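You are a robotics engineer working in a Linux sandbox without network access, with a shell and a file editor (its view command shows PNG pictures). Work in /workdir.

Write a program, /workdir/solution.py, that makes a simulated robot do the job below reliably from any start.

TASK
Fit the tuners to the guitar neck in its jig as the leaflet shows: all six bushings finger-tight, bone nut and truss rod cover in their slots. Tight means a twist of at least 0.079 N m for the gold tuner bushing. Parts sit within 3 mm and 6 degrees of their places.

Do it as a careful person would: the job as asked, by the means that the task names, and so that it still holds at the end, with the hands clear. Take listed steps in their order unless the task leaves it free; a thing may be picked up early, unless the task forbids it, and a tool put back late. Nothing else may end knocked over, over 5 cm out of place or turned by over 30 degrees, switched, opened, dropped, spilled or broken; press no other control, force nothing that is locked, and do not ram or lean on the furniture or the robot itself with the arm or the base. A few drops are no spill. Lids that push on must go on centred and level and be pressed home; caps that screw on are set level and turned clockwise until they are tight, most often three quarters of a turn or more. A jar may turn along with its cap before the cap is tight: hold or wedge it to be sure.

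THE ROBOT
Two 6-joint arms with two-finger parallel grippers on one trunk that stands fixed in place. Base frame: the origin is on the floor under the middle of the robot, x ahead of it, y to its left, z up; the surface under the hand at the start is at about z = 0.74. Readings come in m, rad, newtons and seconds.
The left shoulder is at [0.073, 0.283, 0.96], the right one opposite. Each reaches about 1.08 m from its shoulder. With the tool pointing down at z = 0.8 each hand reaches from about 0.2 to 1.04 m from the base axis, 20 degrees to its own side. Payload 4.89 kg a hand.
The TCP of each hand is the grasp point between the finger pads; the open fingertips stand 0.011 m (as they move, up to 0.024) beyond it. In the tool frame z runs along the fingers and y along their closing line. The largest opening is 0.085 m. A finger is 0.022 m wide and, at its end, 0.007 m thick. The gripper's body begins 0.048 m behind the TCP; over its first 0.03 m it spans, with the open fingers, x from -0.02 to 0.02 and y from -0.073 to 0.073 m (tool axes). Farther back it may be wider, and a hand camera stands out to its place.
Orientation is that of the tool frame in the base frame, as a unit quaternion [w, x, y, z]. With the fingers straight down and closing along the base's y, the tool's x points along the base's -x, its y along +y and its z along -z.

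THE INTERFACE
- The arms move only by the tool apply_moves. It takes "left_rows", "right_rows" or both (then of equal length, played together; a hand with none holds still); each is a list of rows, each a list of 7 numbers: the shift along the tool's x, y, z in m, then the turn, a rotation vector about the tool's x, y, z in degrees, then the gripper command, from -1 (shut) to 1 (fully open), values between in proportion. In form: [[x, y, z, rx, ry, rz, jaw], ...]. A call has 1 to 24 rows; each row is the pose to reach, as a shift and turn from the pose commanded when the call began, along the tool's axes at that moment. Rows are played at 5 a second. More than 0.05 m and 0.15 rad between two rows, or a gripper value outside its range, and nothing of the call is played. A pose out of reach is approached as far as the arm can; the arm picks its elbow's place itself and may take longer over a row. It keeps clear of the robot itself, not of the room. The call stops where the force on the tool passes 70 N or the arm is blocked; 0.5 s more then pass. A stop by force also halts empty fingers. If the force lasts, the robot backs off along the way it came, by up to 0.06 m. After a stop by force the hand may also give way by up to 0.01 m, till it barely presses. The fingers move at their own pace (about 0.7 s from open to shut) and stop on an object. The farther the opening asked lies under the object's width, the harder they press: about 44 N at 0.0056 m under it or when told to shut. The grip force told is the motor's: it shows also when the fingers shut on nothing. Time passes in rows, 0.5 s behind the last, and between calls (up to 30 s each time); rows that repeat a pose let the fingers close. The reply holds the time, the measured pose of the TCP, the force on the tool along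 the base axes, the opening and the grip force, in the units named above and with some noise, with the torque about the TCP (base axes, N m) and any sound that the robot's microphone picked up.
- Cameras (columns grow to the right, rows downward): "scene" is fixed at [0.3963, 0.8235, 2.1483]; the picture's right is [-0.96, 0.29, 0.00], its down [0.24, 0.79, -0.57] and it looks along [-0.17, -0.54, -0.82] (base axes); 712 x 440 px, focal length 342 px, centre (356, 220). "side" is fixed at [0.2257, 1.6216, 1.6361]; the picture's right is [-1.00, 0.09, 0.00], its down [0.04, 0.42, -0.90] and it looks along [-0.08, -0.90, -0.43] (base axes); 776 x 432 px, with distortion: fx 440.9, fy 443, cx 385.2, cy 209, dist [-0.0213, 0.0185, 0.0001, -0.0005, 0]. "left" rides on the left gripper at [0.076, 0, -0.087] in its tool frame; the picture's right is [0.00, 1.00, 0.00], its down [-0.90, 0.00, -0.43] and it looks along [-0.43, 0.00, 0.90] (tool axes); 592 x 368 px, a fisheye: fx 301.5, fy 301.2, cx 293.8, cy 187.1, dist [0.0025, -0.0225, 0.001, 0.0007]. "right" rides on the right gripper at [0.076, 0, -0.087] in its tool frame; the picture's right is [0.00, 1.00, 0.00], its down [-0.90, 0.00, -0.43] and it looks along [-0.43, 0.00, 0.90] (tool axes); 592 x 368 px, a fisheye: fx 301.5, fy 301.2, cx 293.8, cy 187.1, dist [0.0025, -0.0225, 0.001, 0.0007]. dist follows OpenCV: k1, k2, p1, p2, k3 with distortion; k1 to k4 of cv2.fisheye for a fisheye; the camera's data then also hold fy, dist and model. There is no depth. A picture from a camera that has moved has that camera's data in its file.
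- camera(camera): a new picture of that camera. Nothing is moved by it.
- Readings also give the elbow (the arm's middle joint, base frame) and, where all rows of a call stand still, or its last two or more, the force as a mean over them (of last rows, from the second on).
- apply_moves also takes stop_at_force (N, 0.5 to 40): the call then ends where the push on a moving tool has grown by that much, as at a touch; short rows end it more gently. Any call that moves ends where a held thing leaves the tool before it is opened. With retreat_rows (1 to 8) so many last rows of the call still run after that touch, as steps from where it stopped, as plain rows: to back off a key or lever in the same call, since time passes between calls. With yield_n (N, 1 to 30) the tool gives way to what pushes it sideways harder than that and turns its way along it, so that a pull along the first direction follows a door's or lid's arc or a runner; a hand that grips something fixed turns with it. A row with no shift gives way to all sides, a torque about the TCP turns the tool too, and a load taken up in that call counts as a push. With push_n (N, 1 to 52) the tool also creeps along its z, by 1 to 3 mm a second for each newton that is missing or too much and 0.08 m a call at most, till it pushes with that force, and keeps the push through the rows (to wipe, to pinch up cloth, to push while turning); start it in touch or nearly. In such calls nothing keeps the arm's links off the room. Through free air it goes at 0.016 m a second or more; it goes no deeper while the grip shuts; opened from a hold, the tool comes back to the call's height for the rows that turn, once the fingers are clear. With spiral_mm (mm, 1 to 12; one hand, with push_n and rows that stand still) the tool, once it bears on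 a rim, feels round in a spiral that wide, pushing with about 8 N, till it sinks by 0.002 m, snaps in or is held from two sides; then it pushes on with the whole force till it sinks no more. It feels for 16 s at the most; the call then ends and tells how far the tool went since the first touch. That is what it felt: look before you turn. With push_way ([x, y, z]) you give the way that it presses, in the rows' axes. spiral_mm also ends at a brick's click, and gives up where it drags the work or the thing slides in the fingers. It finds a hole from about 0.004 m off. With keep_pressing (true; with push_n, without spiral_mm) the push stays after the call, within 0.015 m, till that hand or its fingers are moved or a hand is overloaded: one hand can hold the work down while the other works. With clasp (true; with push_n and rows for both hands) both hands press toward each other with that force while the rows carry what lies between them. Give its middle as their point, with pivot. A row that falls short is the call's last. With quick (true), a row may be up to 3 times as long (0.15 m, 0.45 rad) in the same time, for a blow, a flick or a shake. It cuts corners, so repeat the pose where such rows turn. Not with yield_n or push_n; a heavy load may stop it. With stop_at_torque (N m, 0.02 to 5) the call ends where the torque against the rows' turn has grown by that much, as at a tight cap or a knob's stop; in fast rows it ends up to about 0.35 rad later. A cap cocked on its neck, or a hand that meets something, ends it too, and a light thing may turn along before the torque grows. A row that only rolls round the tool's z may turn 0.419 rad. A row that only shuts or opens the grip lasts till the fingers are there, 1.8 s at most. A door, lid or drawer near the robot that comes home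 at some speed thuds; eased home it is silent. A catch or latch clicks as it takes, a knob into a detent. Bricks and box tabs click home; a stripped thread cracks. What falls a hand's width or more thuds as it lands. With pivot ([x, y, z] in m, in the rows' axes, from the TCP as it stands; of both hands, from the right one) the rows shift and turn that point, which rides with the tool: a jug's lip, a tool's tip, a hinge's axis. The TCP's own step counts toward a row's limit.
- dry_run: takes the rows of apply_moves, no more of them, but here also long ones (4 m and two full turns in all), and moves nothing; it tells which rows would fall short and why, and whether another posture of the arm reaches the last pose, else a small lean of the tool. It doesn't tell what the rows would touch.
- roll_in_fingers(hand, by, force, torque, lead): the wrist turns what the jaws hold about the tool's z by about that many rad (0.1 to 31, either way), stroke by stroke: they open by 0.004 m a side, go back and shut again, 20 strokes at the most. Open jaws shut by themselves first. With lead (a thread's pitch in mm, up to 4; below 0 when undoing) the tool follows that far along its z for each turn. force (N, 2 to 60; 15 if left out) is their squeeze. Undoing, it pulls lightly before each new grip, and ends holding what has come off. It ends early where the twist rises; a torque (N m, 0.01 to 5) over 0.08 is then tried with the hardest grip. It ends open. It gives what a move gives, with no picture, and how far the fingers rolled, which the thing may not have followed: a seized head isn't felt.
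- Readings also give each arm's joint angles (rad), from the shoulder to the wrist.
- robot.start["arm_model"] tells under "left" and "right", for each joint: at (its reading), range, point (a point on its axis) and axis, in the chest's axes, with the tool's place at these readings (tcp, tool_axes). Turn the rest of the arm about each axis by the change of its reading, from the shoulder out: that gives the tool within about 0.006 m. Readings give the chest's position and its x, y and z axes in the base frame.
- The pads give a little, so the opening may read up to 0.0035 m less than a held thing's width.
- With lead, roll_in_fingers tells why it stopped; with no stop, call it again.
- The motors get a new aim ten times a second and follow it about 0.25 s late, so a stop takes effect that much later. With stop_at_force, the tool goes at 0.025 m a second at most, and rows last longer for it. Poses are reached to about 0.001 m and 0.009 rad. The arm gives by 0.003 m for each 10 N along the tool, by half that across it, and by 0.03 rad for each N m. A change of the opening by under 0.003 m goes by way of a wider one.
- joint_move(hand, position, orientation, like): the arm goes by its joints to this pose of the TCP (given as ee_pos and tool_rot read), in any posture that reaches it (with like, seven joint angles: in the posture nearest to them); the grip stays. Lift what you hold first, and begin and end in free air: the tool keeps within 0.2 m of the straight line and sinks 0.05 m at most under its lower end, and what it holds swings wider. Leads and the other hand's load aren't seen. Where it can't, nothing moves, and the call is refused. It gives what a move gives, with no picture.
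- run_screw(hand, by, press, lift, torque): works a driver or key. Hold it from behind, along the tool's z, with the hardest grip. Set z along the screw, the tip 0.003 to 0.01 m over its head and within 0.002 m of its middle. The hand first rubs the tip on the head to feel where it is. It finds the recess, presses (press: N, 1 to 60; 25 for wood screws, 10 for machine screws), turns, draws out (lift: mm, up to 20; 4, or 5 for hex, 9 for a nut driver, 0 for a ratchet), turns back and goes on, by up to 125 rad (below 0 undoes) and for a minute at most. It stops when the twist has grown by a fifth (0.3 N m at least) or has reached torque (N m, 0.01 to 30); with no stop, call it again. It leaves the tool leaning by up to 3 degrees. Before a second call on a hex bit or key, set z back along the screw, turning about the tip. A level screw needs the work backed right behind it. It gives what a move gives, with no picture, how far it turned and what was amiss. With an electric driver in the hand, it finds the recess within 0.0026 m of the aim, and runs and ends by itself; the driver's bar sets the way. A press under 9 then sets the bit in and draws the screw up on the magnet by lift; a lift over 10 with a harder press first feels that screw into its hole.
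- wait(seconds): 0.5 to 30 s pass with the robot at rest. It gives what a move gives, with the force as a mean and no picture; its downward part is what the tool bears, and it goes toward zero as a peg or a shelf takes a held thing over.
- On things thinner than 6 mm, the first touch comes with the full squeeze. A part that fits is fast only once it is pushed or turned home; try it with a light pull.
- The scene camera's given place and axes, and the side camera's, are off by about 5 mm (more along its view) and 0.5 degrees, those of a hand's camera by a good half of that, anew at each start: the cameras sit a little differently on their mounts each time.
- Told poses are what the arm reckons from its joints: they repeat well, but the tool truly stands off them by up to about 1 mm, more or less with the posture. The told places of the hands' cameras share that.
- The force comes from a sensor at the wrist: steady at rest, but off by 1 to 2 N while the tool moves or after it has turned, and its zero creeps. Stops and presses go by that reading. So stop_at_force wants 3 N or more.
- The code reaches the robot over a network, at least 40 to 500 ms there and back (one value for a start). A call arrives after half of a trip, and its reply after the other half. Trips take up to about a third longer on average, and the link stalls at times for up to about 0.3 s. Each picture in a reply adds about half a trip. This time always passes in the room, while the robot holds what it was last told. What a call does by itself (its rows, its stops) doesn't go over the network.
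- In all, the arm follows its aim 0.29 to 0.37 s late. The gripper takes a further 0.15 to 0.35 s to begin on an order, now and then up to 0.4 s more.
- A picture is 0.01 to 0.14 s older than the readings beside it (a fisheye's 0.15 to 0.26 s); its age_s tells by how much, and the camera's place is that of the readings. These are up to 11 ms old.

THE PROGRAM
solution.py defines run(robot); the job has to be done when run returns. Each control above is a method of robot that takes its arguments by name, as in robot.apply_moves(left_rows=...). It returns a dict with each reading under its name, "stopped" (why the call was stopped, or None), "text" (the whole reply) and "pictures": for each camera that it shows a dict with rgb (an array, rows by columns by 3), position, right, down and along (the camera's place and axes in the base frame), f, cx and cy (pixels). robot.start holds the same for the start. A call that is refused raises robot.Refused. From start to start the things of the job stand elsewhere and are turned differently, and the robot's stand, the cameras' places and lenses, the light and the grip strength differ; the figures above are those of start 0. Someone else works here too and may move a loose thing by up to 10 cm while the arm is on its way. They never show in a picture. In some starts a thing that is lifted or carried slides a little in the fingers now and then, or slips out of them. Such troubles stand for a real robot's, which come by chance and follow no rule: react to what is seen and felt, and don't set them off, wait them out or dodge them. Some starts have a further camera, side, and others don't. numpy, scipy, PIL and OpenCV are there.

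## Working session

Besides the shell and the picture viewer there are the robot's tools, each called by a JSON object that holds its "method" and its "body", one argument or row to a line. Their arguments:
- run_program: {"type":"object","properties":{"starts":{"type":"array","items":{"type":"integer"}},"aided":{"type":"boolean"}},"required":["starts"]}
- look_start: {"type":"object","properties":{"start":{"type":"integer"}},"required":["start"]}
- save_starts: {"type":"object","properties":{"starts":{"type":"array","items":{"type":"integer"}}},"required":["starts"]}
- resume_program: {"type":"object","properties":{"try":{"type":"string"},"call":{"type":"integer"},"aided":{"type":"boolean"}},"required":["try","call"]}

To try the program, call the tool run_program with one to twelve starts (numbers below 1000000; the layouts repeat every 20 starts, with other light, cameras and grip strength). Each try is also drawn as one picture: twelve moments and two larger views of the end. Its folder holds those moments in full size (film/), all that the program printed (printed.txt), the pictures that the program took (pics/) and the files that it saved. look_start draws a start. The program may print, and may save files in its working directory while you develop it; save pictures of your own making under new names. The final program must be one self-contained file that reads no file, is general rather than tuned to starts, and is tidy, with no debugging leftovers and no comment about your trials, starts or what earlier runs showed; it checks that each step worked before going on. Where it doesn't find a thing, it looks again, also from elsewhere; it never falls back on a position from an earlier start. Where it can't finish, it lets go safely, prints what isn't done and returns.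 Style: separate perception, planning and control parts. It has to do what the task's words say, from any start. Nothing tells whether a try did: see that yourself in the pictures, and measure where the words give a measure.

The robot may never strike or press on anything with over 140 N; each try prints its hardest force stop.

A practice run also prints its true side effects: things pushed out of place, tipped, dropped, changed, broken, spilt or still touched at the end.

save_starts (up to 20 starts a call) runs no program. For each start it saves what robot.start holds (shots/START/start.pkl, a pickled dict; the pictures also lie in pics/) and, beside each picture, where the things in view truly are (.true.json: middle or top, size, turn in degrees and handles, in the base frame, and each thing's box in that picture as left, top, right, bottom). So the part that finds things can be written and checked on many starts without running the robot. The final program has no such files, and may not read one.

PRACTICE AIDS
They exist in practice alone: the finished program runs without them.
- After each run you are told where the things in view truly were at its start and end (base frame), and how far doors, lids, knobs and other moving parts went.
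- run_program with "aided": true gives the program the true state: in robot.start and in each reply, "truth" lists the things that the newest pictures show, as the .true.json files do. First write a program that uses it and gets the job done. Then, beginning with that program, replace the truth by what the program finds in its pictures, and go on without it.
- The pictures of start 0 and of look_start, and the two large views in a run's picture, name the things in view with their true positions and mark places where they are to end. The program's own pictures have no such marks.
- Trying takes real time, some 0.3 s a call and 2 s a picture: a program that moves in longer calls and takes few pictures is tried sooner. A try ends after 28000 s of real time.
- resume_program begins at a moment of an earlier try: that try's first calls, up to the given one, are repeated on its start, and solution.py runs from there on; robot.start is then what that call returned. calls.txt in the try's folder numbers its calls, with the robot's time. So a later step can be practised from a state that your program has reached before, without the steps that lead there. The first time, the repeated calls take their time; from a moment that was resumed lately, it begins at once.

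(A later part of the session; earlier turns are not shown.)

```bash
cd /workdir; cat src/d2*.py src/d3*.py src/d4*.py
```

```text
# ---- The large things on the bench

def largest_patch(views, frame, size, test):
    """The places on a plane of the largest patch whose colours pass a test in most of the views that show it."""
    flats = [Flat(view, frame, size, 2 * MM) for view in views]
    votes = sum(flat.free * np.where(test(flat.rgb, view), 1.0, -0.9) for view, flat in zip(views, flats))
    mask = cv2.morphologyEx((votes > 0).astype(np.uint8), cv2.MORPH_OPEN, np.ones((5, 5), np.uint8))
    count, labels, stats, _ = cv2.connectedComponentsWithStats(mask)
    if count < 2:
        return np.zeros((0, 3))
    return flats[0].point(np.argwhere(labels == 1 + stats[1:, cv2.CC_STAT_AREA].argmax())[:, ::-1])


def rectangle(points):
    """The pose of the smallest level rectangle round points, with its x along the longer sides, and its measures."""
    centre, sides, yaw = cv2.minAreaRect((points[:, :2] / MM).astype(np.float32))
    return upright([*mm(*centre), points[0, 2]], yaw + 90 * (sides[0] < sides[1])), mm(max(sides), min(sides))


def find_slab(views, height, test, measures):
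    """The pose of a level rectangle of a colour and of about the given measures, or None."""
    points = largest_patch(views, Pose([0.7, 0, height]), (0.9, 1.2), test)
    if len(points) < 50:
        return None
    pose, found = rectangle(points)
    return pose if np.abs(found - measures).max() < 25 * MM else None


def find_tray(views):
    """The red tray, with its pegs toward the robot."""
    tray = find_slab(views, TABLE + 10 * MM, lambda rgb, _: tints(rgb)[0] > 0.68, mm(312, 138))
    return tray and facing(tray, X)


def find_jig(views):
    """The jig, by its blue block and the side of that on which its plank lies."""
    block = find_slab(views, TABLE + 33.5 * MM, lambda rgb, _: np.subtract(*tints(rgb)) < -0.15, mm(124, 76))
    if block := block and fit_slab(views, BLOCK, block, rise=0.01):
        ways = [block, facing(block, -block.R[:, 0])]
        return max(ways, key=lambda way: evidence(views, PLANK, fit_slab(views, PLANK, way, rise=0.01) or way))
    return None


def facing(pose, direction):
    """A pose or the same turned half round, whichever has its x nearer to a direction."""
    return pose if pose.R[:, 0] @ direction > 0 else pose @ upright((0, 0, 0), 180)


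def fit_slab(views, shape, pose, reaches=(8, 6, 4, 2, 1.5, 1.5), rise=3.0):
    """Draws a level shape onto its edges. Returns its pose, or None if the views do not bear it out."""
    pose = refine(views, shape, pose, reaches, (5, 5, rise, 0.01, 0.01, 3), about=np.zeros(3))
    return pose if mean_agreement(views, shape, pose) > 0.35 else None


def find_leaflet(views, around):
    """The leaflet, a card that leans back from its foot, as a stair of boxes."""
    paper = largest_patch(views, Pose([*around[:2], TABLE]), (0.9, 1.0),
                          lambda rgb, view: rgb[..., 2] > 1.55 * np.percentile(view.rgb[..., 2], 75))
    if len(paper) < 2000:
        return []
    outline = paper[ConvexHull(paper[:, :2]).vertices]
    sides = np.roll(outline, -1, 0) - outline
    foot = np.argmax(-sides[:, 1] * (np.abs(sides[:, 0]) < 0.7 * np.abs(sides[:, 1])))
    frame = upright(outline[foot], np.degrees(np.arctan2(sides[foot, 0], -sides[foot, 1])))
    depth, along, _ = frame.local(paper).T / MM
    ends = along[depth < 40].min() - 10, along[depth < 40].max() + 10
    return [frame(box((height / 1.6 - 15, 220), ends, (0, height)) * MM) for height in range(20, 300, 20)]


def ring_map(flat):
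    """High where the map shows the bright ring of a tuner hole."""
    half = int(8.5 * MM / flat.pitch)
    radius = np.hypot(*np.mgrid[-half:half + 1, -half:half + 1]) * flat.pitch / MM
    bands = [np.exp(-0.5 * ((radius - middle) / 0.45) ** 2) for middle in (5.7, 7.1, 4.2)]
    kernel = sum(share * band / band.sum() for share, band in zip((1, -0.75, -0.25), bands))
    return cv2.filter2D(np.log(flat.rgb[..., :2].sum(2) + 20), -1, kernel.astype(np.float32)) * flat.free


def ring_pattern(views, around, size, turns):
    """Where the six rings show best in a level area round a pose, as (how well, the headstock's pose)."""
    flats = [Flat(view, around, size, 0.7 * MM) for view in views]
    rings = sum(cv2.dilate(np.clip(ring_map(flat), 0, 0.25), np.ones((4, 4), np.uint8)) for flat in flats)
    rings = (rings / np.maximum(sum(flat.free * 1.0 for flat in flats), 1)).astype(np.float32)
    best = (0.0, None)
    for degrees in turns:
        shifts = np.round(HOLES @ turn(Z, degrees).T / flats[0].pitch).astype(int)
        score = np.sort([np.roll(rings, (-y, -x), (0, 1)) for x, y, _ in shifts], axis=0)[:4].mean(0)
        if score.max() > best[0]:
            cell = np.unravel_index(score.argmax(), score.shape)[::-1]
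            best = (score.max(), Pose(flats[0].point(cell), around.R @ turn(Z, degrees)))
    return best


def find_headstock(views, around, size, turns, rises):
    """Searches for the headstock at some heights round a pose. Returns its pose or None."""
    patterns = [ring_pattern(views, around.shifted(Z * rise), size, turns) for rise in rises]
    for score, rough in sorted(patterns, key=lambda pattern: -pattern[0]):
        if score > 0.03 and (neck := fit_headstock(views, rough, (9, 9, 20, 5, 2, 9))):
            return neck
    return None


def ring_pixels(view, neck, reach):
    """For each hole's ring that a view shows within reach of its expected place: its number and its pixel."""
    flat = Flat(view, neck, (0.096 + 2 * reach, 0.062 + 2 * reach), 0.25 * MM)
    rings, span, found = ring_map(flat), int(reach / flat.pitch), []
    for number, (column, row) in enumerate(np.round(flat.cell(neck(HOLES))).astype(int)):
        window = rings[row - span:row + span + 1, column - span:column + span + 1]
        down, right = np.unravel_index(window.argmax(), window.shape)
        row, column = row - span + down, column - span + right
        if window.max() > 0.1 and max(abs(down - span), abs(right - span)) < span:
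            near = rings[row - 1:row + 2, column - 1:column + 2]
            fine = [(line[2] - line[0]) / (2 * (2 * line[1] - line[0] - line[2]) + 1e-9) for line in (near[1], near[:, 1])]
            found.append((number, view.project(flat.point(np.add([column, row], fine)))))
    return found


def fit_headstock(views, neck, give=(9, 9, 9, 0, 0, 9), camera=None):
    """The neck's pose from its six rings; with a camera, that camera's place on its tool as well.

    give is the leeway along and about the neck's axes, in mm and degrees. Returns None if the rings do not agree.
    """
    scale = np.concatenate([mm(*give[:3]), np.radians(give[3:]), mm(3, 3, 8), np.radians([0.5, 0.5, 0.5])])
    mount, values = camera.mount if camera else None, np.zeros(12 if camera else 6)

    def apply(values):
        change = values * scale[:len(values)]
        if camera:
            camera.mount = mount @ Pose(change[6:9], spin(change[9:]))
        return neck @ Pose(change[:3], spin(change[3:6]))

    def misses(values):
        holes = apply(values)(HOLES)
        return np.concatenate([view.project(holes[number]) - pixel for view, number, pixel in seen] + [0.3 * values])

    for reach in mm(9, 4, 2):
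        seen = [(view, *ring) for view in views for ring in ring_pixels(view, apply(values), reach)]
        if len(seen) < (15 if camera else 4):
            break
        values = least_squares(misses, values, loss="soft_l1", f_scale=0.4).x
    else:
        if np.median(np.abs(misses(values)[:2 * len(seen)])) < 0.5:
            return apply(values)
    apply(0 * values)
    return None


def fit_fretboard(views, neck):
    """Turns the neck's pose about its headstock onto the edges of its fretboard. None if the views do not show it."""
    neck = refine(views, FRETBOARD, neck, (10, 8, 6, 4, 2, 1.5, 1.5), (0.5, 0.01, 0.01, 0.01, 1, 1), neck.R, np.zeros(3))
    return neck if mean_agreement(views, FRETBOARD, neck) > 0.3 else None


# ---- The loose parts

GOLDEN, ROUND, LONG = (BUSHING,), (TUNER, COVER), (NUT,)  # the parts that a kind of spot in a picture may be


class Lead:
    """A place where a loose part of some kind may lie. Once it has been looked at closely it has a shape and a pose."""

    def __init__(self, place, strength, kind):
        self.place, self.strength, self.kind = place, strength, kind
        self.shape = self.pose = None

    def identify(self, shape, pose):
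        self.shape, self.pose, self.place, self.kind = shape, pose, pose(shape.middle), (shape,)
        return self

    def bodies(self):
        if self.shape:
            return self.shape.bodies(self.pose)
        width, height = {GOLDEN: (20, 12), LONG: (44, 6)}.get(self.kind, (40, 42))
        return [prism(oval(width, count=12), -10, height) * MM + self.place]


def apart(first, second):
    """The level distance between places."""
    return np.linalg.norm((np.asarray(first) - second)[..., :2], axis=-1)


def spot_map(image, flat, radius):
    """High where an image over a map has a round bright spot of about this radius."""
    width, free = radius / flat.pitch, flat.free.astype(np.float32)
    smooth = cv2.GaussianBlur(image * free, (0, 0), width) / (cv2.GaussianBlur(free, (0, 0), width) + 1e-6)
    xx, xy, yy = (cv2.Sobel(smooth, -1, dx, 2 - dx, scale=width ** 2 / 4) for dx in (2, 1, 0))
    return np.maximum(-(xx + yy) / 2 - 0.7 * np.hypot((xx - yy) / 2, xy), 0)


def bar_map(flat):
    """High where a map has a bright bar as long and as wide as the nut."""
    rim, (rows, columns) = int(40 * MM / flat.pitch), flat.free.shape
    thick = np.pad(cv2.morphologyEx(flat.light, cv2.MORPH_OPEN, disc(1)), rim, mode="edge")
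    cells, bars = np.dstack(np.mgrid[-6:7, -6:7][::-1]) * flat.pitch, []
    for degrees in range(0, 180, 10):
        way = turn(Z, degrees)[:2, :2]
        kernel = np.exp(-0.5 * np.sum((cells @ way / mm(3.5, 1)) ** 2, -1)).astype(np.float32)
        smooth = cv2.filter2D(thick, -1, kernel / kernel.sum())

        def at(along, across):
            column, row = np.round(way @ mm(along, across) / flat.pitch).astype(int) + rim
            return smooth[row:row + rows, column:column + columns]

        around = [at(-31, 0), at(31, 0), *((at(-10, side) + at(10, side)) / 2 for side in (-9, 9))]
        bars.append(np.min([at(-15, 0), at(0, 0), at(15, 0)], axis=0) - np.max(around, axis=0))
    return np.maximum(np.max(bars, axis=0), 0)


def find_leads(views, place, radius, ground, clutter):
    """The spots that views show on the ground round a place, strongest first. Those on clutter count less."""
    sums, weights = 0, 1e-3
    for view in views:
        flat = Flat(view, Pose([*place[:2], 7 * MM]), (2 * radius + 0.06,) * 2, 1.25 * MM, ground)
        spots = np.array([spot_map(np.clip(-tints(flat.rgb)[1], 0, 2), flat, 4.5 * MM),
                          np.maximum(spot_map(flat.light, flat, 5 * MM), spot_map(flat.light, flat, 10 * MM)),
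                          0.3 * bar_map(flat)])
        covered = sample(cv2.dilate(view.paint(clutter), disc(3)), flat.pixels, cv2.INTER_NEAREST)
        shown = np.array([cv2.erode(flat.free.astype(np.uint8), disc(radius)) for radius in (4, 4, 14)])
        steep = flat.rays[..., 2]  # seen from straight above, brass is white with glare
        weight = shown * np.array([steep ** 8 * (1.01 - steep) * 10, steep ** 10, steep ** 10])
        weight *= ~ground.hides(flat.points, flat.rays)
        sums, weights = sums + weight * spots * (1 - 0.8 * covered), weights + weight
    leads = []
    for kind, strength in zip((GOLDEN, ROUND, LONG), (sums / weights).astype(np.float32)):
        peaks = (strength == cv2.dilate(strength, disc(8))) & (strength > 0.03) & (apart(flat.points, place) < radius)
        leads += [Lead(spot, float(value), kind) for spot, value in zip(flat.points[peaks], strength[peaks])]
    return sorted(leads, key=lambda lead: -lead.strength)


# For each shape: the leans in which it lies still on a level surface, and others that it has when propped on something.
STEADY = {TUNER: [turn(X, 0), turn(Y, 90), turn(Y, -90), turn(X, -90)],
          BUSHING: [turn(X, 0), turn(X, 180), turn(X, 46), turn(X, 102)],
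          NUT: [turn(X, 0), turn(Y, 90), turn(Y, -90), turn(Y, 180)],
          COVER: [turn(X, 0), turn(X, 180), turn(X, 35), turn(X, -35)]}
PROPPED = {TUNER: [turn(X, 20), turn(X, -20), turn(Y, 20), turn(Y, -20)],
           BUSHING: [turn(X, 92) @ turn(Z, 30)], NUT: [], COVER: []}


def resting_turns(shape):
    """The orientations in which a part may lie, coarsely spaced."""
    turns = []
    for lean in STEADY[shape] + PROPPED[shape]:
        level = abs(lean[2, 2]) > 0.99
        step = {BUSHING: 10 if level else 15, NUT: 6}.get(shape, 10)
        span = {BUSHING: 60, COVER: 180, NUT: 180}.get(shape, 360) if level else 360
        turns += [turn(Z, yaw) @ lean for yaw in range(0, span, step)]
    return turns


def lower(view, shape, pose, ground):
    """Slides a pose along a view's line of sight until it rests on the ground."""
    ray = unit(pose(shape.middle) - view.pose.p)
    for _ in range(2):
        pose = pose.shifted(ray * ground.gap(pose(shape.skin), -2) / -ray[2])
    return pose


def steadied(shape, pose):
    """The nearest pose in which the part would lie still on a level surface, and how far it is in degrees."""
    up = pose.R[2]
    ups = [lean[2] for lean in STEADY[shape]]
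    if shape is BUSHING:
        ups = [np.array([*unit(up[:2]) * np.hypot(*other[:2]), other[2]]) for other in ups]
    nearest = max(ups, key=lambda other: other @ up)
    return pose.turned(swing(pose.R @ nearest, Z), pose(shape.middle)), angle_between(nearest, up)


def polish(views, shape, pose, ground):
    """Fits a part freely and as lying still, and returns the better fit as (score, pose)."""
    free = refine(views, shape, pose, give=(5, 5, 3, 10, 10, 15))
    still, lean = steadied(shape, free)
    fits = [({TUNER: 0.9, NUT: 0.75}.get(shape, 0.8), free)]
    if lean < 25:
        still = lower(views[0], shape, still, ground)
        fits.append((1.0, refine(views, shape, still, (2, 1.5, 1.5), (3, 3, 0.1, 0.01, 0.01, 10))))

    def score(weight, pose):
        points = pose(shape.skin)
        afloat = max(ground.gap(points, 2), -ground.gap(points, -2), 1.5 * MM) - 1.5 * MM
        return weight * evidence(views, shape, pose) * max(1 - afloat / (15 * MM), 0.7)

    return max(((score(*fit), fit[1]) for fit in fits), key=lambda fit: fit[0])


def locate(views, shape, place, ground):
    """The best fit of a shape near a place, as (score, pose). The first view looks straight down."""
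    turns, starts = resting_turns(shape), []
    for standing in (True, False):
        leans = [matrix for matrix in turns if (matrix[2, 2] > 0.9) == standing]
        starts += search(views[0], shape, leans, place, 0.7 * shape.radius + 2 * MM, 30 if shape is BUSHING else 6)
    starts = [refine(views, shape, lower(views[0], shape, pose, ground), (4, 2), (4, 4, 1, 3, 3, 8)) for pose in starts]
    starts = sorted(starts, key=lambda pose: -evidence(views, shape, pose))[:4]
    if shape is NUT and starts:  # its outline is much the same on whichever side it lies
        best = starts[0]
        starts += [best.turned(turn(best.R[:, 1], roll), best(NUT.middle)) for roll in (90, 180, 270)]
    return max((polish(views, shape, pose, ground) for pose in starts), key=lambda fit: fit[0], default=(0, None))


def plausible(views, shape, pose):
    """Whether the views bear out a part at a pose, by its edges and its colour."""
    edges = mean_agreement(views, shape, pose)
    if shape is BUSHING:
        return edges > 0.3 and np.concatenate([brass(view, pose) for view in views]).mean() > 0.45
    if shape is NUT and max(slot_depths(views, pose), default=0) < 0.12 and not stands_out(views, pose):
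        return False
    return edges > 0.41 and (shape is TUNER or pale(views, shape.bodies(pose)))


def stands_out(views, pose):
    """Whether a nut that has fallen over, and may be hiding its slots, shows as a bright bar."""
    flats = [Flat(view, Pose(pose(NUT.middle)), mm(80, 80), 1.25 * MM) for view in views]
    return pose.tilt > 45 and np.median([bar_map(flat)[29:36, 29:36].max() for flat in flats]) > 0.5


def pale(views, bodies):
    """Whether the views show bodies as nearly white, and brighter than what lies round them."""
    inner, outer = [], []
    for view in views:
        mask = view.paint(bodies)
        inner.append(view.rgb[(mask & view.free) > 0])
        outer.append(view.rgb[(cv2.dilate(mask, disc(7)) & view.free) > cv2.dilate(mask, disc(2))])
    inner, outer = (np.median(np.vstack(colours), axis=0) for colours in (inner, outer))
    return np.abs(tints(inner)).max() < 0.6 and inner[1] > 1.15 * outer[1]


def fit_seated(views, shape, expected):
    """Fits a part that should be at a pose. A bushing may have any yaw there; the nut's slot keeps it from rolling."""
    starts = [expected @ upright((0, 0, 0), yaw) for yaw in ((0, 20, 40) if shape is BUSHING else (0,))]
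    give = (2, 2, 2, 4, 0.3 if shape is NUT else 4, 8)
    poses = [refine(views, shape, pose, (4, 3, 2, 1.5, 1.5), give, expected.R) for pose in starts]
    return max(poses, key=lambda pose: evidence(views, shape, pose))


def in_seat(shape, pose, seat):
    if not pose:
        return False
    degrees = pose.tilt / 2 if shape is BUSHING else pose.gap(seat)[1]
    return np.linalg.norm(pose(shape.middle) - seat(shape.middle)) < 2.3 * MM and degrees < 5


# ---- What is known of the bench

class Bench:
    """The poses of the large things, the leads to the loose parts, and the seats that are filled."""

    def __init__(self):
        self.jig = self.tray = self.board = self.neck = None
        self.leaflet, self.leads, self.setbacks = [], [], []
        self.neck_fitted = False
        self.filled = {shape: set() for shape in SEATS}

    def open_seats(self, shape):
        return [number for number in range(len(SEATS[shape])) if number not in self.filled[shape]]

    def fitted(self):
        """The parts that are in their seats, as (shape, pose)."""
        return [(shape, self.jig @ SEATS[shape][number]) for shape in SEATS for number in self.filled[shape]]

    def over_jig(self, place):
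        along, across, _ = self.jig.local(place) / MM
        return -600 < along < 90 and abs(across) < 70

    def furniture(self):
        """The bodies of the things on which a loose part may lie."""
        things = [(JIG, self.jig), (BOARD, self.board), (NECK, self.neck), (TRAY, self.tray)]
        things += self.fitted() if self.jig else []
        return [body for shape, pose in things if pose for body in shape.bodies(pose)]

    def clutter(self):
        """The bodies of the things that look like loose parts from afar."""
        bodies = [body for shape, pose in self.fitted() for body in shape.bodies(pose)]
        return bodies + [self.neck(mark) for mark in NECK_MARKS if self.neck] + [self.jig(LABEL)] + self.leaflet

    def ground(self, place, half=0.15):
        return Relief(self.furniture(), place, half)

    def relief(self, place, without=None, half=0.4, pitch=MM):
        """A relief of all that the hands must keep clear of."""
        loose = [lead for lead in self.leads if lead.shape or lead.strength > 0.14 and not self.over_jig(lead.place)]
        bodies = [body for lead in loose if lead is not without for body in lead.bodies()]
        return Relief(bodies + self.furniture() + self.leaflet, place, half, pitch)

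    def skyline(self):
        """A coarse relief of all that is in reach."""
        return self.relief((0.6, 0), half=0.8, pitch=4 * MM)

    def explains(self, place):
        """Whether a place lies on a part that is already known."""
        return any(apart(lead.pose(lead.shape.skin), place).min() < 5 * MM for lead in self.leads if lead.shape)

    def expect(self, shape, place):
        """Notes that a part has been left near a place."""
        self.leads.append(Lead(place, 1.0, (shape,)))

    def glance(self, views, place, radius):
        """Renews the leads round a place from views that were taken from afar."""
        fresh = find_leads(views, place, radius, self.ground(place, radius + 0.1), self.clutter())
        self.leads = [lead for lead in self.leads if apart(lead.place, place) >= radius] + fresh

    def study(self, views, place, radius=0.06):
        """Finds the shapes and the poses of the parts round a place from close views."""
        ground, near = self.ground(place), [lead for lead in self.leads if apart(lead.place, place) < radius]
        self.leads = [lead for lead in self.leads if lead not in near]
        fresh = [lead for lead in find_leads(views, place, radius, ground, self.clutter())
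                 if lead.strength > (0.03 if apart(lead.place, place) < 0.015 else 0.1)]
        fresh.sort(key=lambda lead: (LONG, GOLDEN, ROUND).index(lead.kind))
        for lead in [lead for lead in near if lead.shape or lead.strength == 1] + fresh[:14]:
            if not self.explains(lead.place) and self.recognise(views, lead, ground):
                self.leads.append(lead)
        self.leads = [lead for lead in self.leads if lead.shape or not self.explains(lead.place)]

    def recognise(self, views, lead, ground):
        """Gives a lead the shape and the pose that fit best. Tells whether any does."""
        fits = [(*locate(views, shape, lead.place, ground), shape) for shape in lead.kind if self.open_seats(shape)]
        for _, pose, shape in sorted(fits, key=lambda fit: -fit[0]):
            if pose and plausible(views, shape, pose) and not self.taken(pose(shape.middle)):
                if shape is NUT and pose.tilt < 45:
                    way = self.jig.R[:, 0] * -1 if self.over_jig(lead.place) else self.tray.R[:, 0]
                    pose = facing(pose, way)
                return lead.identify(shape, pose)
        return None

    def taken(self, place):
        """Whether a known part, loose or fitted, has its middle at a place."""
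        middles = [pose(shape.middle) for shape, pose in self.fitted()] + [lead.place for lead in self.leads if lead.shape]
        return any(np.linalg.norm(middle - place) < 8 * MM for middle in middles)

    def promise(self, lead, shape):
        """How well a lead is worth following in the search for a part. One that lies on the jig is in the way."""
        if lead.shape:
            worth = (lead.shape is shape) * (1.5 if self.over_jig(lead.place) else 0.9)
        else:
            worth = lead.strength * (1.0 if shape in lead.kind else 0.35)
        return worth * 0.4 ** sum(apart(lead.place, place) < 0.015 for place in self.setbacks)

    def best_lead(self, shape):
        return max(self.leads, key=lambda lead: self.promise(lead, shape), default=None)
```

```bash
cd /workdir; cat src/e_*.py src/f_*.py src/g_*.py
```

```text
# ======================================================================================================================
# Planning
# ======================================================================================================================

HOVER = 0.035  # how far from a part, or from its seat, the hand stops to look
ABOVE_ALL = TABLE + 0.06  # no loose part stands as high
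HOUSING = 0.065 * unit([way for way in itertools.product((-1, 0, 1), repeat=3) if any(way)])


class Arm:
    """What one arm can reach, from the model that the robot tells of it."""

    def __init__(self, start, side):
        model = start["arm_model"][side]
        chest = Pose(start["chest position"], np.array(start["chest axes"]).T)
        joints = [i for i, (low, high) in enumerate(model["range"]) if high > low]
        base, shoulder, elbow, wrist, _, hand = chest(np.array(model["point"])[joints])
        axes = np.array(model["axis"])[joints] @ chest.R.T
        across, tcp = axes[1], chest(model["tcp"])
        pivot = chest(model["point"][joints[4]])
        centre = pivot + axes[4] * np.dot(hand - pivot, axes[4])

        def in_plane(v):
            return np.linalg.norm(v - across * np.dot(v, across))

        self.base = np.array([*base[:2], shoulder[2]])
        self.offset = np.dot(centre - base, across)
        self.tool_length = np.linalg.norm(tcp - centre)
        self.wrist_length = in_plane(centre - wrist)
        self.span = in_plane(elbow - shoulder) + in_plane(wrist - elbow)
        self.roll_limit = np.degrees(model["range"][joints[5]][1])

    def posture(self, tool):
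        """The share of its span that the arm uses, its last joint's angle, and the places of its wrist's housings."""
        along = tool.R[:, 2]
        centre = tool.p - self.tool_length * along
        out = centre - self.base
        heading = np.arctan2(out[1], out[0]) - np.arcsin(np.clip(self.offset / np.hypot(*out[:2]), -1, 1))
        across = np.array([-np.sin(heading), np.cos(heading), 0.0])
        link = unit(np.cross(along, across))
        wrist = centre - self.wrist_length * link
        stretch = np.linalg.norm(wrist - self.base - self.offset * across) / self.span
        roll = np.degrees(np.arctan2(np.dot(link, tool.R[:, 1]), -np.dot(link, tool.R[:, 0])))
        return stretch, roll, np.array([centre, wrist, wrist - self.offset * across])

    def heading(self, place):
        return np.degrees(np.arctan2(*(place - self.base)[1::-1]))

    def skin(self, tool, opening):
        """Points on the hand and the wrist."""
        housings = self.posture(tool)[2][:, None] + HOUSING
        return np.vstack([tool(hand_skin(round(opening / MM))), housings.reshape(-1, 3)])

    def reaches(self, tool, spare_roll=8.0):
        stretch, roll, housings = self.posture(tool)
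        return (0.25 < stretch < 0.985 and abs(roll) < self.roll_limit - spare_roll
                and housings[:, 2].min() > TABLE + 0.105)

    def drawn_in(self, tool):
        """A pose, drawn toward the shoulder if the arm's span falls short of it."""
        for _ in range(100):
            if self.posture(tool)[0] < 0.99:
                break
            tool = tool.shifted(2 * MM * unit((self.base - tool.p) * (1, 1, 0)))
        return tool

    def path(self, start, goal, step, step_degrees):
        """Poses along a straight line; the tool rolls the way round that its last joint allows."""
        lean = spin_of(swing(Z, start.R.T @ goal.R[:, 2]))
        rest = spin(lean).T @ start.R.T @ goal.R
        roll = np.degrees(np.arctan2(rest[1, 0], rest[0, 0]))
        roll += 360 * np.round((self.posture(goal)[1] - self.posture(start)[1] - roll) / 360)
        count = max(np.linalg.norm(goal.p - start.p) / step,
                    np.hypot(roll, np.degrees(np.linalg.norm(lean))) / step_degrees * 1.1)
        count = max(1, int(np.ceil(count)))
        return [self.drawn_in(Pose(start.p + (goal.p - start.p) * t, start.R @ spin(lean * t) @ turn(Z, roll * t)))
                for t in np.arange(1, count + 1) / count]


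def lack_of_height(skyline, points):
    """By how much points must rise to pass well over everything."""
    return max(0.012 - skyline.gap(points, 3), ABOVE_ALL - points[:, 2].min())


def free_height(hand, goal, skyline):
    """The height of the TCP at which a hand, with what it holds, passes over everything on its way to a goal."""
    heights = []
    for tool in [hand.pose] + hand.arm.path(hand.pose, goal, 0.02, 12):
        points = hand.arm.skin(tool, max(hand.width, hand.opening))
        if hand.grasp:
            points = np.vstack([points, (tool @ hand.grasp.held)(hand.grasp.shape.skin)])
        heights.append(tool.p[2] + lack_of_height(skyline, points))
    return max(heights)


def vantage(hand, skyline, target, bearing=0.0, tilt=0.0, off=8.0, distance=0.16):
    """A free pose in reach from which a hand's camera sees a target, or None.

    The tool turns by bearing from the arm's direction and points out by tilt; the line of sight lies off beyond that.
    """
    for share, more, farther in itertools.product((1, 0.5, 0), (0, 10, 20, 30), (0, 0.02, 0.05, 0.09)):
        matrix = turn(Z, hand.arm.heading(target) + share * bearing) @ turn(Y, -tilt - more) @ DOWN
        ray = matrix @ turn(Y, -off) @ Z
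        tool = Pose(target - (distance + farther) * ray - matrix @ hand.camera.mount.p, matrix)
        if hand.arm.reaches(tool) and lack_of_height(skyline, hand.arm.skin(tool, WIDEST)) <= 0:
            return tool
    return None


# ---- Taking hold of a part

class Pinch:
    """A way to hold a part: across one of its solids, on its axis at a height, closing at one of some yaws (mm).

    depths: how far the fingertips may reach beyond that place, the best first. seats: whether it serves for fitting.
    """

    def __init__(self, solid, height, width, depths, yaws=None, cost=0.0, seats=True):
        self.solid, self.centre, self.width = solid, mm(0, 0, height), width * MM
        self.depths, self.yaws, self.cost, self.seats = mm(*depths), yaws, cost, seats

    def closing_lines(self, pose):
        """The directions, level or nearly, along which the fingers may close."""
        level = np.degrees(np.arctan2(pose.R[2, 0], -pose.R[2, 1])) if pose.tilt > 1 else 0.0
        yaws = np.array(self.yaws) if self.yaws else level + np.arange(0, 180, 15)
        lines = [pose.R @ turn(Z, yaw) @ X for yaw in [*yaws, *yaws + 180]]
        return [line for line in lines if abs(line[2]) < 0.25]


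PINCHES = {TUNER: [Pinch(2, 30, 6, (9, 6, 3))],
           BUSHING: [Pinch(2, 8, 11.8, (2.5,), (30, 90, 150)), Pinch(2, 8, 12.5, (2.5,), cost=0.6),
                     Pinch(1, 3.6, 15, (5, 3.5, 2.3), cost=1.5)],
           NUT: [Pinch(0, 5.5, 6, (2.3,), (0,)),
                 Pinch(0, 4.3, 43, (3, 1.5, 0, -2.3), (90,), cost=3.0, seats=False)],
           COVER: [Pinch(1, 7.5, 24, (2.5,), (90,)), Pinch(1, 7.5, 38, (2.5,), (0,), cost=1.5)]}


class Grasp:
    """A hand's hold on a part: the part's pose in the tool's frame, its width, and the opening that frees it."""

    def __init__(self, hand, shape, held, width, opening, cost=0.0):
        self.hand, self.shape, self.held, self.width, self.opening, self.cost = hand, shape, held, width, opening, cost

    def tool(self, pose):
        """The tool's pose that goes with a pose of the part."""
        return pose @ self.held.inverse()

    def reaches(self, tool):
        return all(self.hand.arm.reaches(pose) for pose in (tool, tool.backed(HOVER), tool.shifted(Z * 0.06)))


def tool_matrix(line, lean):
    """The tool's orientation that closes along a line and leans about it by so many degrees from straight down."""
    along = turn(line, lean) @ unit(line * line[2] - Z)
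    return np.column_stack([np.cross(line, along), line, along])


def between_pads(points, tip, spare):
    """Which points, in the tool's frame, lie between the pads if these are taken larger by a spare length."""
    return (np.abs(points[:, 0]) < 11 * MM + spare) & (points[:, 2] < tip + spare)


def square_holds(shape, pose, to_seat=False):
    """The tool's poses in a part's own pinches, as (cost, width, pose), the best first."""
    options, slant = [], 58 if to_seat else 180  # the most degrees that the tool may be off the part's axis
    for pinch in filter(lambda pinch: pinch.seats or not to_seat, PINCHES[shape]):
        for line, lean in itertools.product(pinch.closing_lines(pose), np.arange(-60, 61, 7.5)):
            matrix = tool_matrix(line, lean)
            askew = angle_between(matrix[:, 2], -pose.R[:, 2])
            cost = pinch.cost + (min(askew, 60) / 25) ** 2 + (lean / 35) ** 2 + 4 * abs(line[2]) + 0.2 * matrix[0, 0]
            options += [(cost + (pinch.depths[0] - depth) / (4 * MM) + (aside / (6 * MM)) ** 2, pinch, matrix, aside, depth)
                        for depth in pinch.depths for aside in mm(0, 3, -3, 6, -6, 8.5, -8.5) if askew <= slant]
    for cost, pinch, matrix, aside, depth in sorted(options, key=lambda option: option[0]):
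        tip = fingertip(pinch.width)
        tool = Pose(pose(pinch.centre) + matrix @ [aside, 0, depth - tip], matrix)
        rest = (tool.inverse() @ pose)(shape.skin[shape.skin_owner != pinch.solid])
        if not np.any(between_pads(rest, tip, 1 * MM) & (np.abs(rest[:, 1]) > pinch.width / 2) | (rest[:, 2] < tip - 42 * MM)):
            yield cost, pinch.width, tool


def rough_holds(shape, pose):
    """Any poses of the tool in which the pads meet a part at two places that face each other, the best first."""
    options, skin, middle = [], pose(shape.skin), pose(shape.skin.mean(0))
    for yaw, lean in itertools.product(range(0, 360, 6), (0, 15, -15, 30, -30)):
        frame = Pose(middle, tool_matrix(turn(Z, yaw) @ X, lean))
        points = frame.local(skin)
        for aside, tip in itertools.product(mm(0, 4, -4, 7, -7, 10, -10, 14, -14), mm(8, 4, 2, 0, -2, -4)):
            sure, near = (points[between_pads(points - aside * X, tip, spare)] for spare in mm(-1.5, 1))
            if len(sure) < 12:
                continue
            low, high = sure[:, 1].min(), sure[:, 1].max()
            first, second = (sure[np.abs(sure[:, 1] - side) < 0.4 * MM][:, ::2] for side in (low, high))
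            offset = np.linalg.norm(np.maximum(np.maximum(first.min(0) - second.max(0), second.min(0) - first.max(0)), 0))
            skew, width = offset / (high - low + 1e-9), high - low
            if skew < 0.25 and width > 5 * MM and np.ptp(near[:, 1]) < width + 0.7 * MM:
                lever = np.linalg.norm(first.mean(0) + second.mean(0)) / 2
                cost = 10 * skew + lever / (5 * MM) + (lean / 25) ** 2 + abs(aside) / (8 * MM) - tip / (4 * MM)
                options.append((cost, width, frame @ Pose([aside, (low + high) / 2, tip - fingertip(width)])))
    return sorted(options, key=lambda option: option[0])


def grasps(hands, shape, pose, holds, relief, shunned):
    """The holds on a part that are free and in reach, as grasps, the best first. The first hand is preferred."""
    ready, order = [], itertools.count()
    for cost, width, tool in holds:
        while ready and ready[0][0] <= cost:
            yield heapq.heappop(ready)[2]
        tips = box(mm(*range(-11, 12, 2)), np.outer((-1, 1), width / 2 + mm(-1.5, 1, 3.5, 6)).ravel(), (fingertip(width),))
        if relief.gap(tool(tips)) < 1 * MM:
            continue
        cost += 3 * sum(np.all(np.less(tool.gap(other), (0.015, 25))) for other in shunned)
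        for hand in filter(lambda hand: hand.arm.reaches(tool), hands):
            for room, margin, tight in ((6 * MM, 3, 0.0), (4 * MM, 2, 0.5), (2.5 * MM, 1, 1.5)):
                grasp = Grasp(hand, shape, tool.inverse() @ pose, width, width + 2 * room,
                              cost + tight + (hand is not hands[0]))
                if relief.gap(hand.arm.skin(tool, grasp.opening), margin) >= 1 * MM and grasp.reaches(tool):
                    heapq.heappush(ready, (grasp.cost, next(order), grasp))
                    break
    yield from (entry[2] for entry in sorted(ready))


# ---- Putting a part in its seat, or down on the tray

class Seating:
    """How a part goes into its seat (mm).

    yaws: those that it may have there. drop: how far above it the fingers may let go. slack: how far above that
    the hand may stop with the part surely in. hops: the places to try, the nearest first, while it bears on a rim.
    """

    def __init__(self, yaws, drop, slack, hops):
        self.yaws, self.drop, self.slack = yaws, drop * MM, slack * MM
        self.hops = sorted(hops * MM, key=np.linalg.norm)[:13]


GRID = box(range(-2, 3), range(-2, 3), (0,))
SEATING = {TUNER: Seating((0,), 0, 1.8, 1.3 * GRID), BUSHING: Seating(range(0, 360, 15), 5, 4, 1.8 * GRID),
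           NUT: Seating((0,), 2.6, 1.2, box((0, 0.7, -0.7, 1.3, -1.3, 2, -2), (0,), (0,))),
           COVER: Seating((0, 180), 2.5, 2.5, 1.1 * GRID)}


def shortfall(grasp, tool, relief):
    """How far above this pose the hand meets something on its way down; below zero if it has room to spare."""
    return -min(relief.gap(grasp.hand.arm.skin(tool, opening), 2) for opening in (grasp.width, grasp.width + 8 * MM))


def placement(grasp, jig, numbers, relief):
    """The best seat for a part in this grasp, as (cost, its number, the part's pose in the jig's frame), or None."""
    seating, options = SEATING[grasp.shape], []
    for number in numbers:
        for seat in (SEATS[grasp.shape][number] @ upright((0, 0, 0), yaw) for yaw in seating.yaws):
            tool = grasp.tool(jig @ seat)
            if grasp.reaches(tool) and (short := shortfall(grasp, tool, relief)) <= seating.drop:
                stretch, roll, _ = grasp.hand.arm.posture(tool)
                options.append((max(short / MM + 3, 0) / 3 + abs(roll) / 400 + stretch ** 8 / 2, number, seat))
        if options:
            break
    return min(options, key=lambda option: option[0], default=None)


def plan_fit(candidates, jig, numbers, relief):
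    """Among grasps, the one that best takes its part straight to a seat, or None."""
    best, least = None, np.inf
    for grasp in itertools.islice(candidates, 250):
        if grasp.cost + 0.3 > least:
            break
        option = placement(grasp, jig, numbers, relief)
        if option and grasp.cost + option[0] < least:
            best, least = grasp, grasp.cost + option[0]
    return best


def landings(grasp, pose):
    """Ways to let a part down by tipping the tool about its closing line, as (cost, the part's orientation)."""
    tips = box(mm(-11, 11), (0,), (fingertip(grasp.width),))
    for degrees in np.arange(-120, 121, 7.5):
        part = pose.turned(turn(grasp.tool(pose).R[:, 1], degrees))
        tool = grasp.tool(part)
        if tool.tilt >= 120:
            still, lean = steadied(grasp.shape, part)
            fall = max(part(grasp.shape.corners)[:, 2].min() - tool(tips)[:, 2].min() + 1 * MM, 0)
            if lean <= 25 and fall < 8 * MM:
                yield still.tilt / 10 + lean / 8 + fall / (1.5 * MM), part.R


def tray_spot(grasp, matrix, tray, relief):
    """The tool's pose that lets a part down on the free end of the tray in an orientation, but for its yaw; or None."""
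    shape, arm = grasp.shape, grasp.hand.arm
    places = [tray(mm(x, y, 0)) for x in (40, 10, 70, 100) for y in (-25, 0, 25)]
    rings = [at_height(oval(width), 1) * MM for width in (20, 50, 80)]
    places.sort(key=lambda place: -sum(relief.gap(place + ring, 10) > 0 for ring in rings))
    for place in places:
        outward = arm.heading(place) - np.degrees(np.arctan2(-matrix[1, 2], -matrix[0, 2]))
        for yaw in sorted(range(-180, 180, 30), key=abs):
            part = Pose(place, turn(Z, outward + yaw) @ matrix)
            part = part.shifted(place - part(shape.middle))
            part = part.shifted(Z * (place[2] - part(shape.corners)[:, 2].min()))
            tool = grasp.tool(part)
            short = max(shortfall(grasp, tool, relief) + 1 * MM, 0)
            if grasp.reaches(tool) and short < 9 * MM and relief.gap(part(shape.skin), 10) > -1 * MM:
                return tool.shifted(Z * short)
    return None


def plan_set_down(candidates, pose, tray, relief):
    """Among grasps, the one that lets a part down on the tray most nearly upright: (grasp, the tool's pose) or None."""
    distinct = {}
    for grasp in itertools.islice(candidates, 1500):
        distinct.setdefault((grasp.hand, *np.round(grasp.held.p / MM), *np.round(grasp.held.R[:, 2], 2)), grasp)
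    options = [(cost + grasp.cost / 2, grasp, matrix) for grasp in itertools.islice(distinct.values(), 250)
               for cost, matrix in landings(grasp, pose)]
    for _, grasp, matrix in sorted(options, key=lambda option: option[0])[:30]:
        if tool := tray_spot(grasp, matrix, tray, relief):
            return grasp, tool
    return None


def plan_handling(bench, hands, lead, shunned):
    """What to do with a part: (grasp, None) to fit it, (grasp, the tool's pose) to put it on the tray first, or None."""
    shape, pose = lead.shape, lead.pose
    around, jig, tray = (bench.relief(place, lead) for place in (lead.place, bench.jig.p, bench.tray.p))

    def free(holds):
        return grasps(hands, shape, pose, holds, around, shunned)

    if grasp := plan_fit(free(square_holds(shape, pose, to_seat=True)), bench.jig, bench.open_seats(shape), jig):
        return grasp, None
    return (plan_set_down(free(square_holds(shape, pose)), pose, bench.tray, tray)
            or plan_set_down(free(rough_holds(shape, pose)), pose, bench.tray, tray))


# ======================================================================================================================
# Control
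# ======================================================================================================================

class Setback(Exception):
    """A step did not come out as planned."""


class Hand:
    """Moves one arm and its gripper, and takes pictures with its camera."""

    def __init__(self, robot, side, readings):
        self.robot, self.side, self.readings = robot, side, readings
        self.arm = Arm(robot.start, side)
        self.camera = Camera(robot.start["pictures"][side], self.pose)
        self.home = Pose([0.42, 0.55 if side == "left" else -0.55, 1.0], DOWN)
        self.aim, self.width = self.pose, WIDEST  # the pose and the opening that it has been told
        self.grasp = None  # its hold on the part that it carries
        self.jig = None  # the jig's pose as this hand's camera has measured it

    def read(self, name):
        return self.readings[f"{self.side}_{name}"]

    @property
    def pose(self):
        w, x, y, z = self.read("tool_rot")
        return Pose(self.read("ee_pos"), Rotation.from_quat([x, y, z, w]).as_matrix())

    @property
    def opening(self):
        return self.read("opening")

    def holds(self, width):
        return max(width - 4.5 * MM, 1.5 * MM) < self.opening < width + 3 * MM

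    def call(self, control, **arguments):
        try:
            reply = getattr(self.robot, control)(**arguments)
        except self.robot.Refused as refusal:
            raise Setback(f"{control} was refused: {refusal}") from refusal
        self.readings.update(reply)
        self.aim = self.pose
        return reply

    def play(self, poses, **options):
        """Plays poses as rows, in as many calls as they need. Returns why it was stopped, or None."""
        poses = list(poses)
        while poses:
            back, rows = self.aim.inverse(), []
            while poses and len(rows) < 24:
                step = back @ poses[0]
                twist = np.degrees(spin_of(step.R))
                if rows and np.linalg.norm(twist) > 170:
                    break
                rows.append([*step.p.tolist(), *twist.tolist(), float(2 * self.width / WIDEST - 1)])
                last = poses.pop(0)
            if stopped := self.call("apply_moves", **{f"{self.side}_rows": rows}, **options)["stopped"]:
                return stopped
            if last.gap(self.pose)[0] < 3 * MM:  # the joints move in small steps, so only half of a miss is taken as real
                self.aim = last.halfway(self.pose)
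        return None

    def go(self, *goals, step=0.02, step_degrees=7.5, rest=1):
        """Moves in straight lines through the goals."""
        poses, start = [], self.aim
        for goal in goals:
            poses += self.arm.path(start, goal, step, step_degrees)
            poses += poses[-1:] * (rest if goal is goals[-1] else 1)
            start = goal
        if stopped := self.play(poses, quick=bool(step > 0.04 or step_degrees > 8)):
            raise Setback(f"the {self.side} hand was stopped: {stopped}")

    def travel(self, goal, height, pace=1.0):
        """Goes up to a height that is free, across, and down to the goal."""
        here = self.aim
        top = max(height, min(here.p[2], goal.p[2]))
        stops = [pose.shifted(Z * (top - pose.p[2])) for pose in (here, goal) if pose.p[2] < top - 0.002]
        self.go(*stops, goal, step=0.05 * pace, step_degrees=16 * pace, rest=2)
        if np.any(np.greater(self.pose.gap(goal), (0.01, 4))):
            raise Setback(f"the {self.side} hand fell short of its goal")

    def swing_to(self, goal):
        """Goes through free air by the arm's joints, where a straight line fails."""
        x, y, z, w = Rotation.from_matrix(goal.R).as_quat().tolist()
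        self.call("joint_move", hand=self.side, position=goal.p.tolist(), orientation=[w, x, y, z],
                  like=list(self.robot.start[f"{self.side}_joint angles"]))

    def settle(self, goal):
        """Moves to a goal nearby and takes out what the move leaves over."""
        for _ in range(3):
            if np.all(np.less(self.aim.gap(goal), (0.3 * MM, 0.3))):
                break
            self.go(goal, step=0.01)

    def feel(self, goal, force=4.0, step=1.5 * MM):
        """Moves toward a goal until the hand meets something. Tells whether it did."""
        return self.play(self.arm.path(self.aim, goal, step, 2) + [goal], stop_at_force=force) is not None

    def grip(self, width):
        self.width = float(np.clip(width, 0, WIDEST))
        self.play([self.aim] * 2)

    def twist(self, radians, torque):
        """Turns a bushing along its thread by up to an angle, stroke by stroke. Tells whether the torque was reached."""
        way, left = np.sign(radians), abs(radians)
        while left > 0.5:
            reply = self.call("roll_in_fingers", hand=self.side, by=float(way * min(left, 30)), force=15, torque=torque,
                              lead=float(way * PITCH / MM))
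            self.width = self.opening
            if reply["stopped"]:
                return "torque" in reply["stopped"]
            left -= max(abs(reply["fingers rolled"]), 1)
        return False

    def look(self):
        picture = self.robot.camera(camera=self.side)["pictures"][self.side]
        return View(picture, self.pose, self.opening, self.camera)
```

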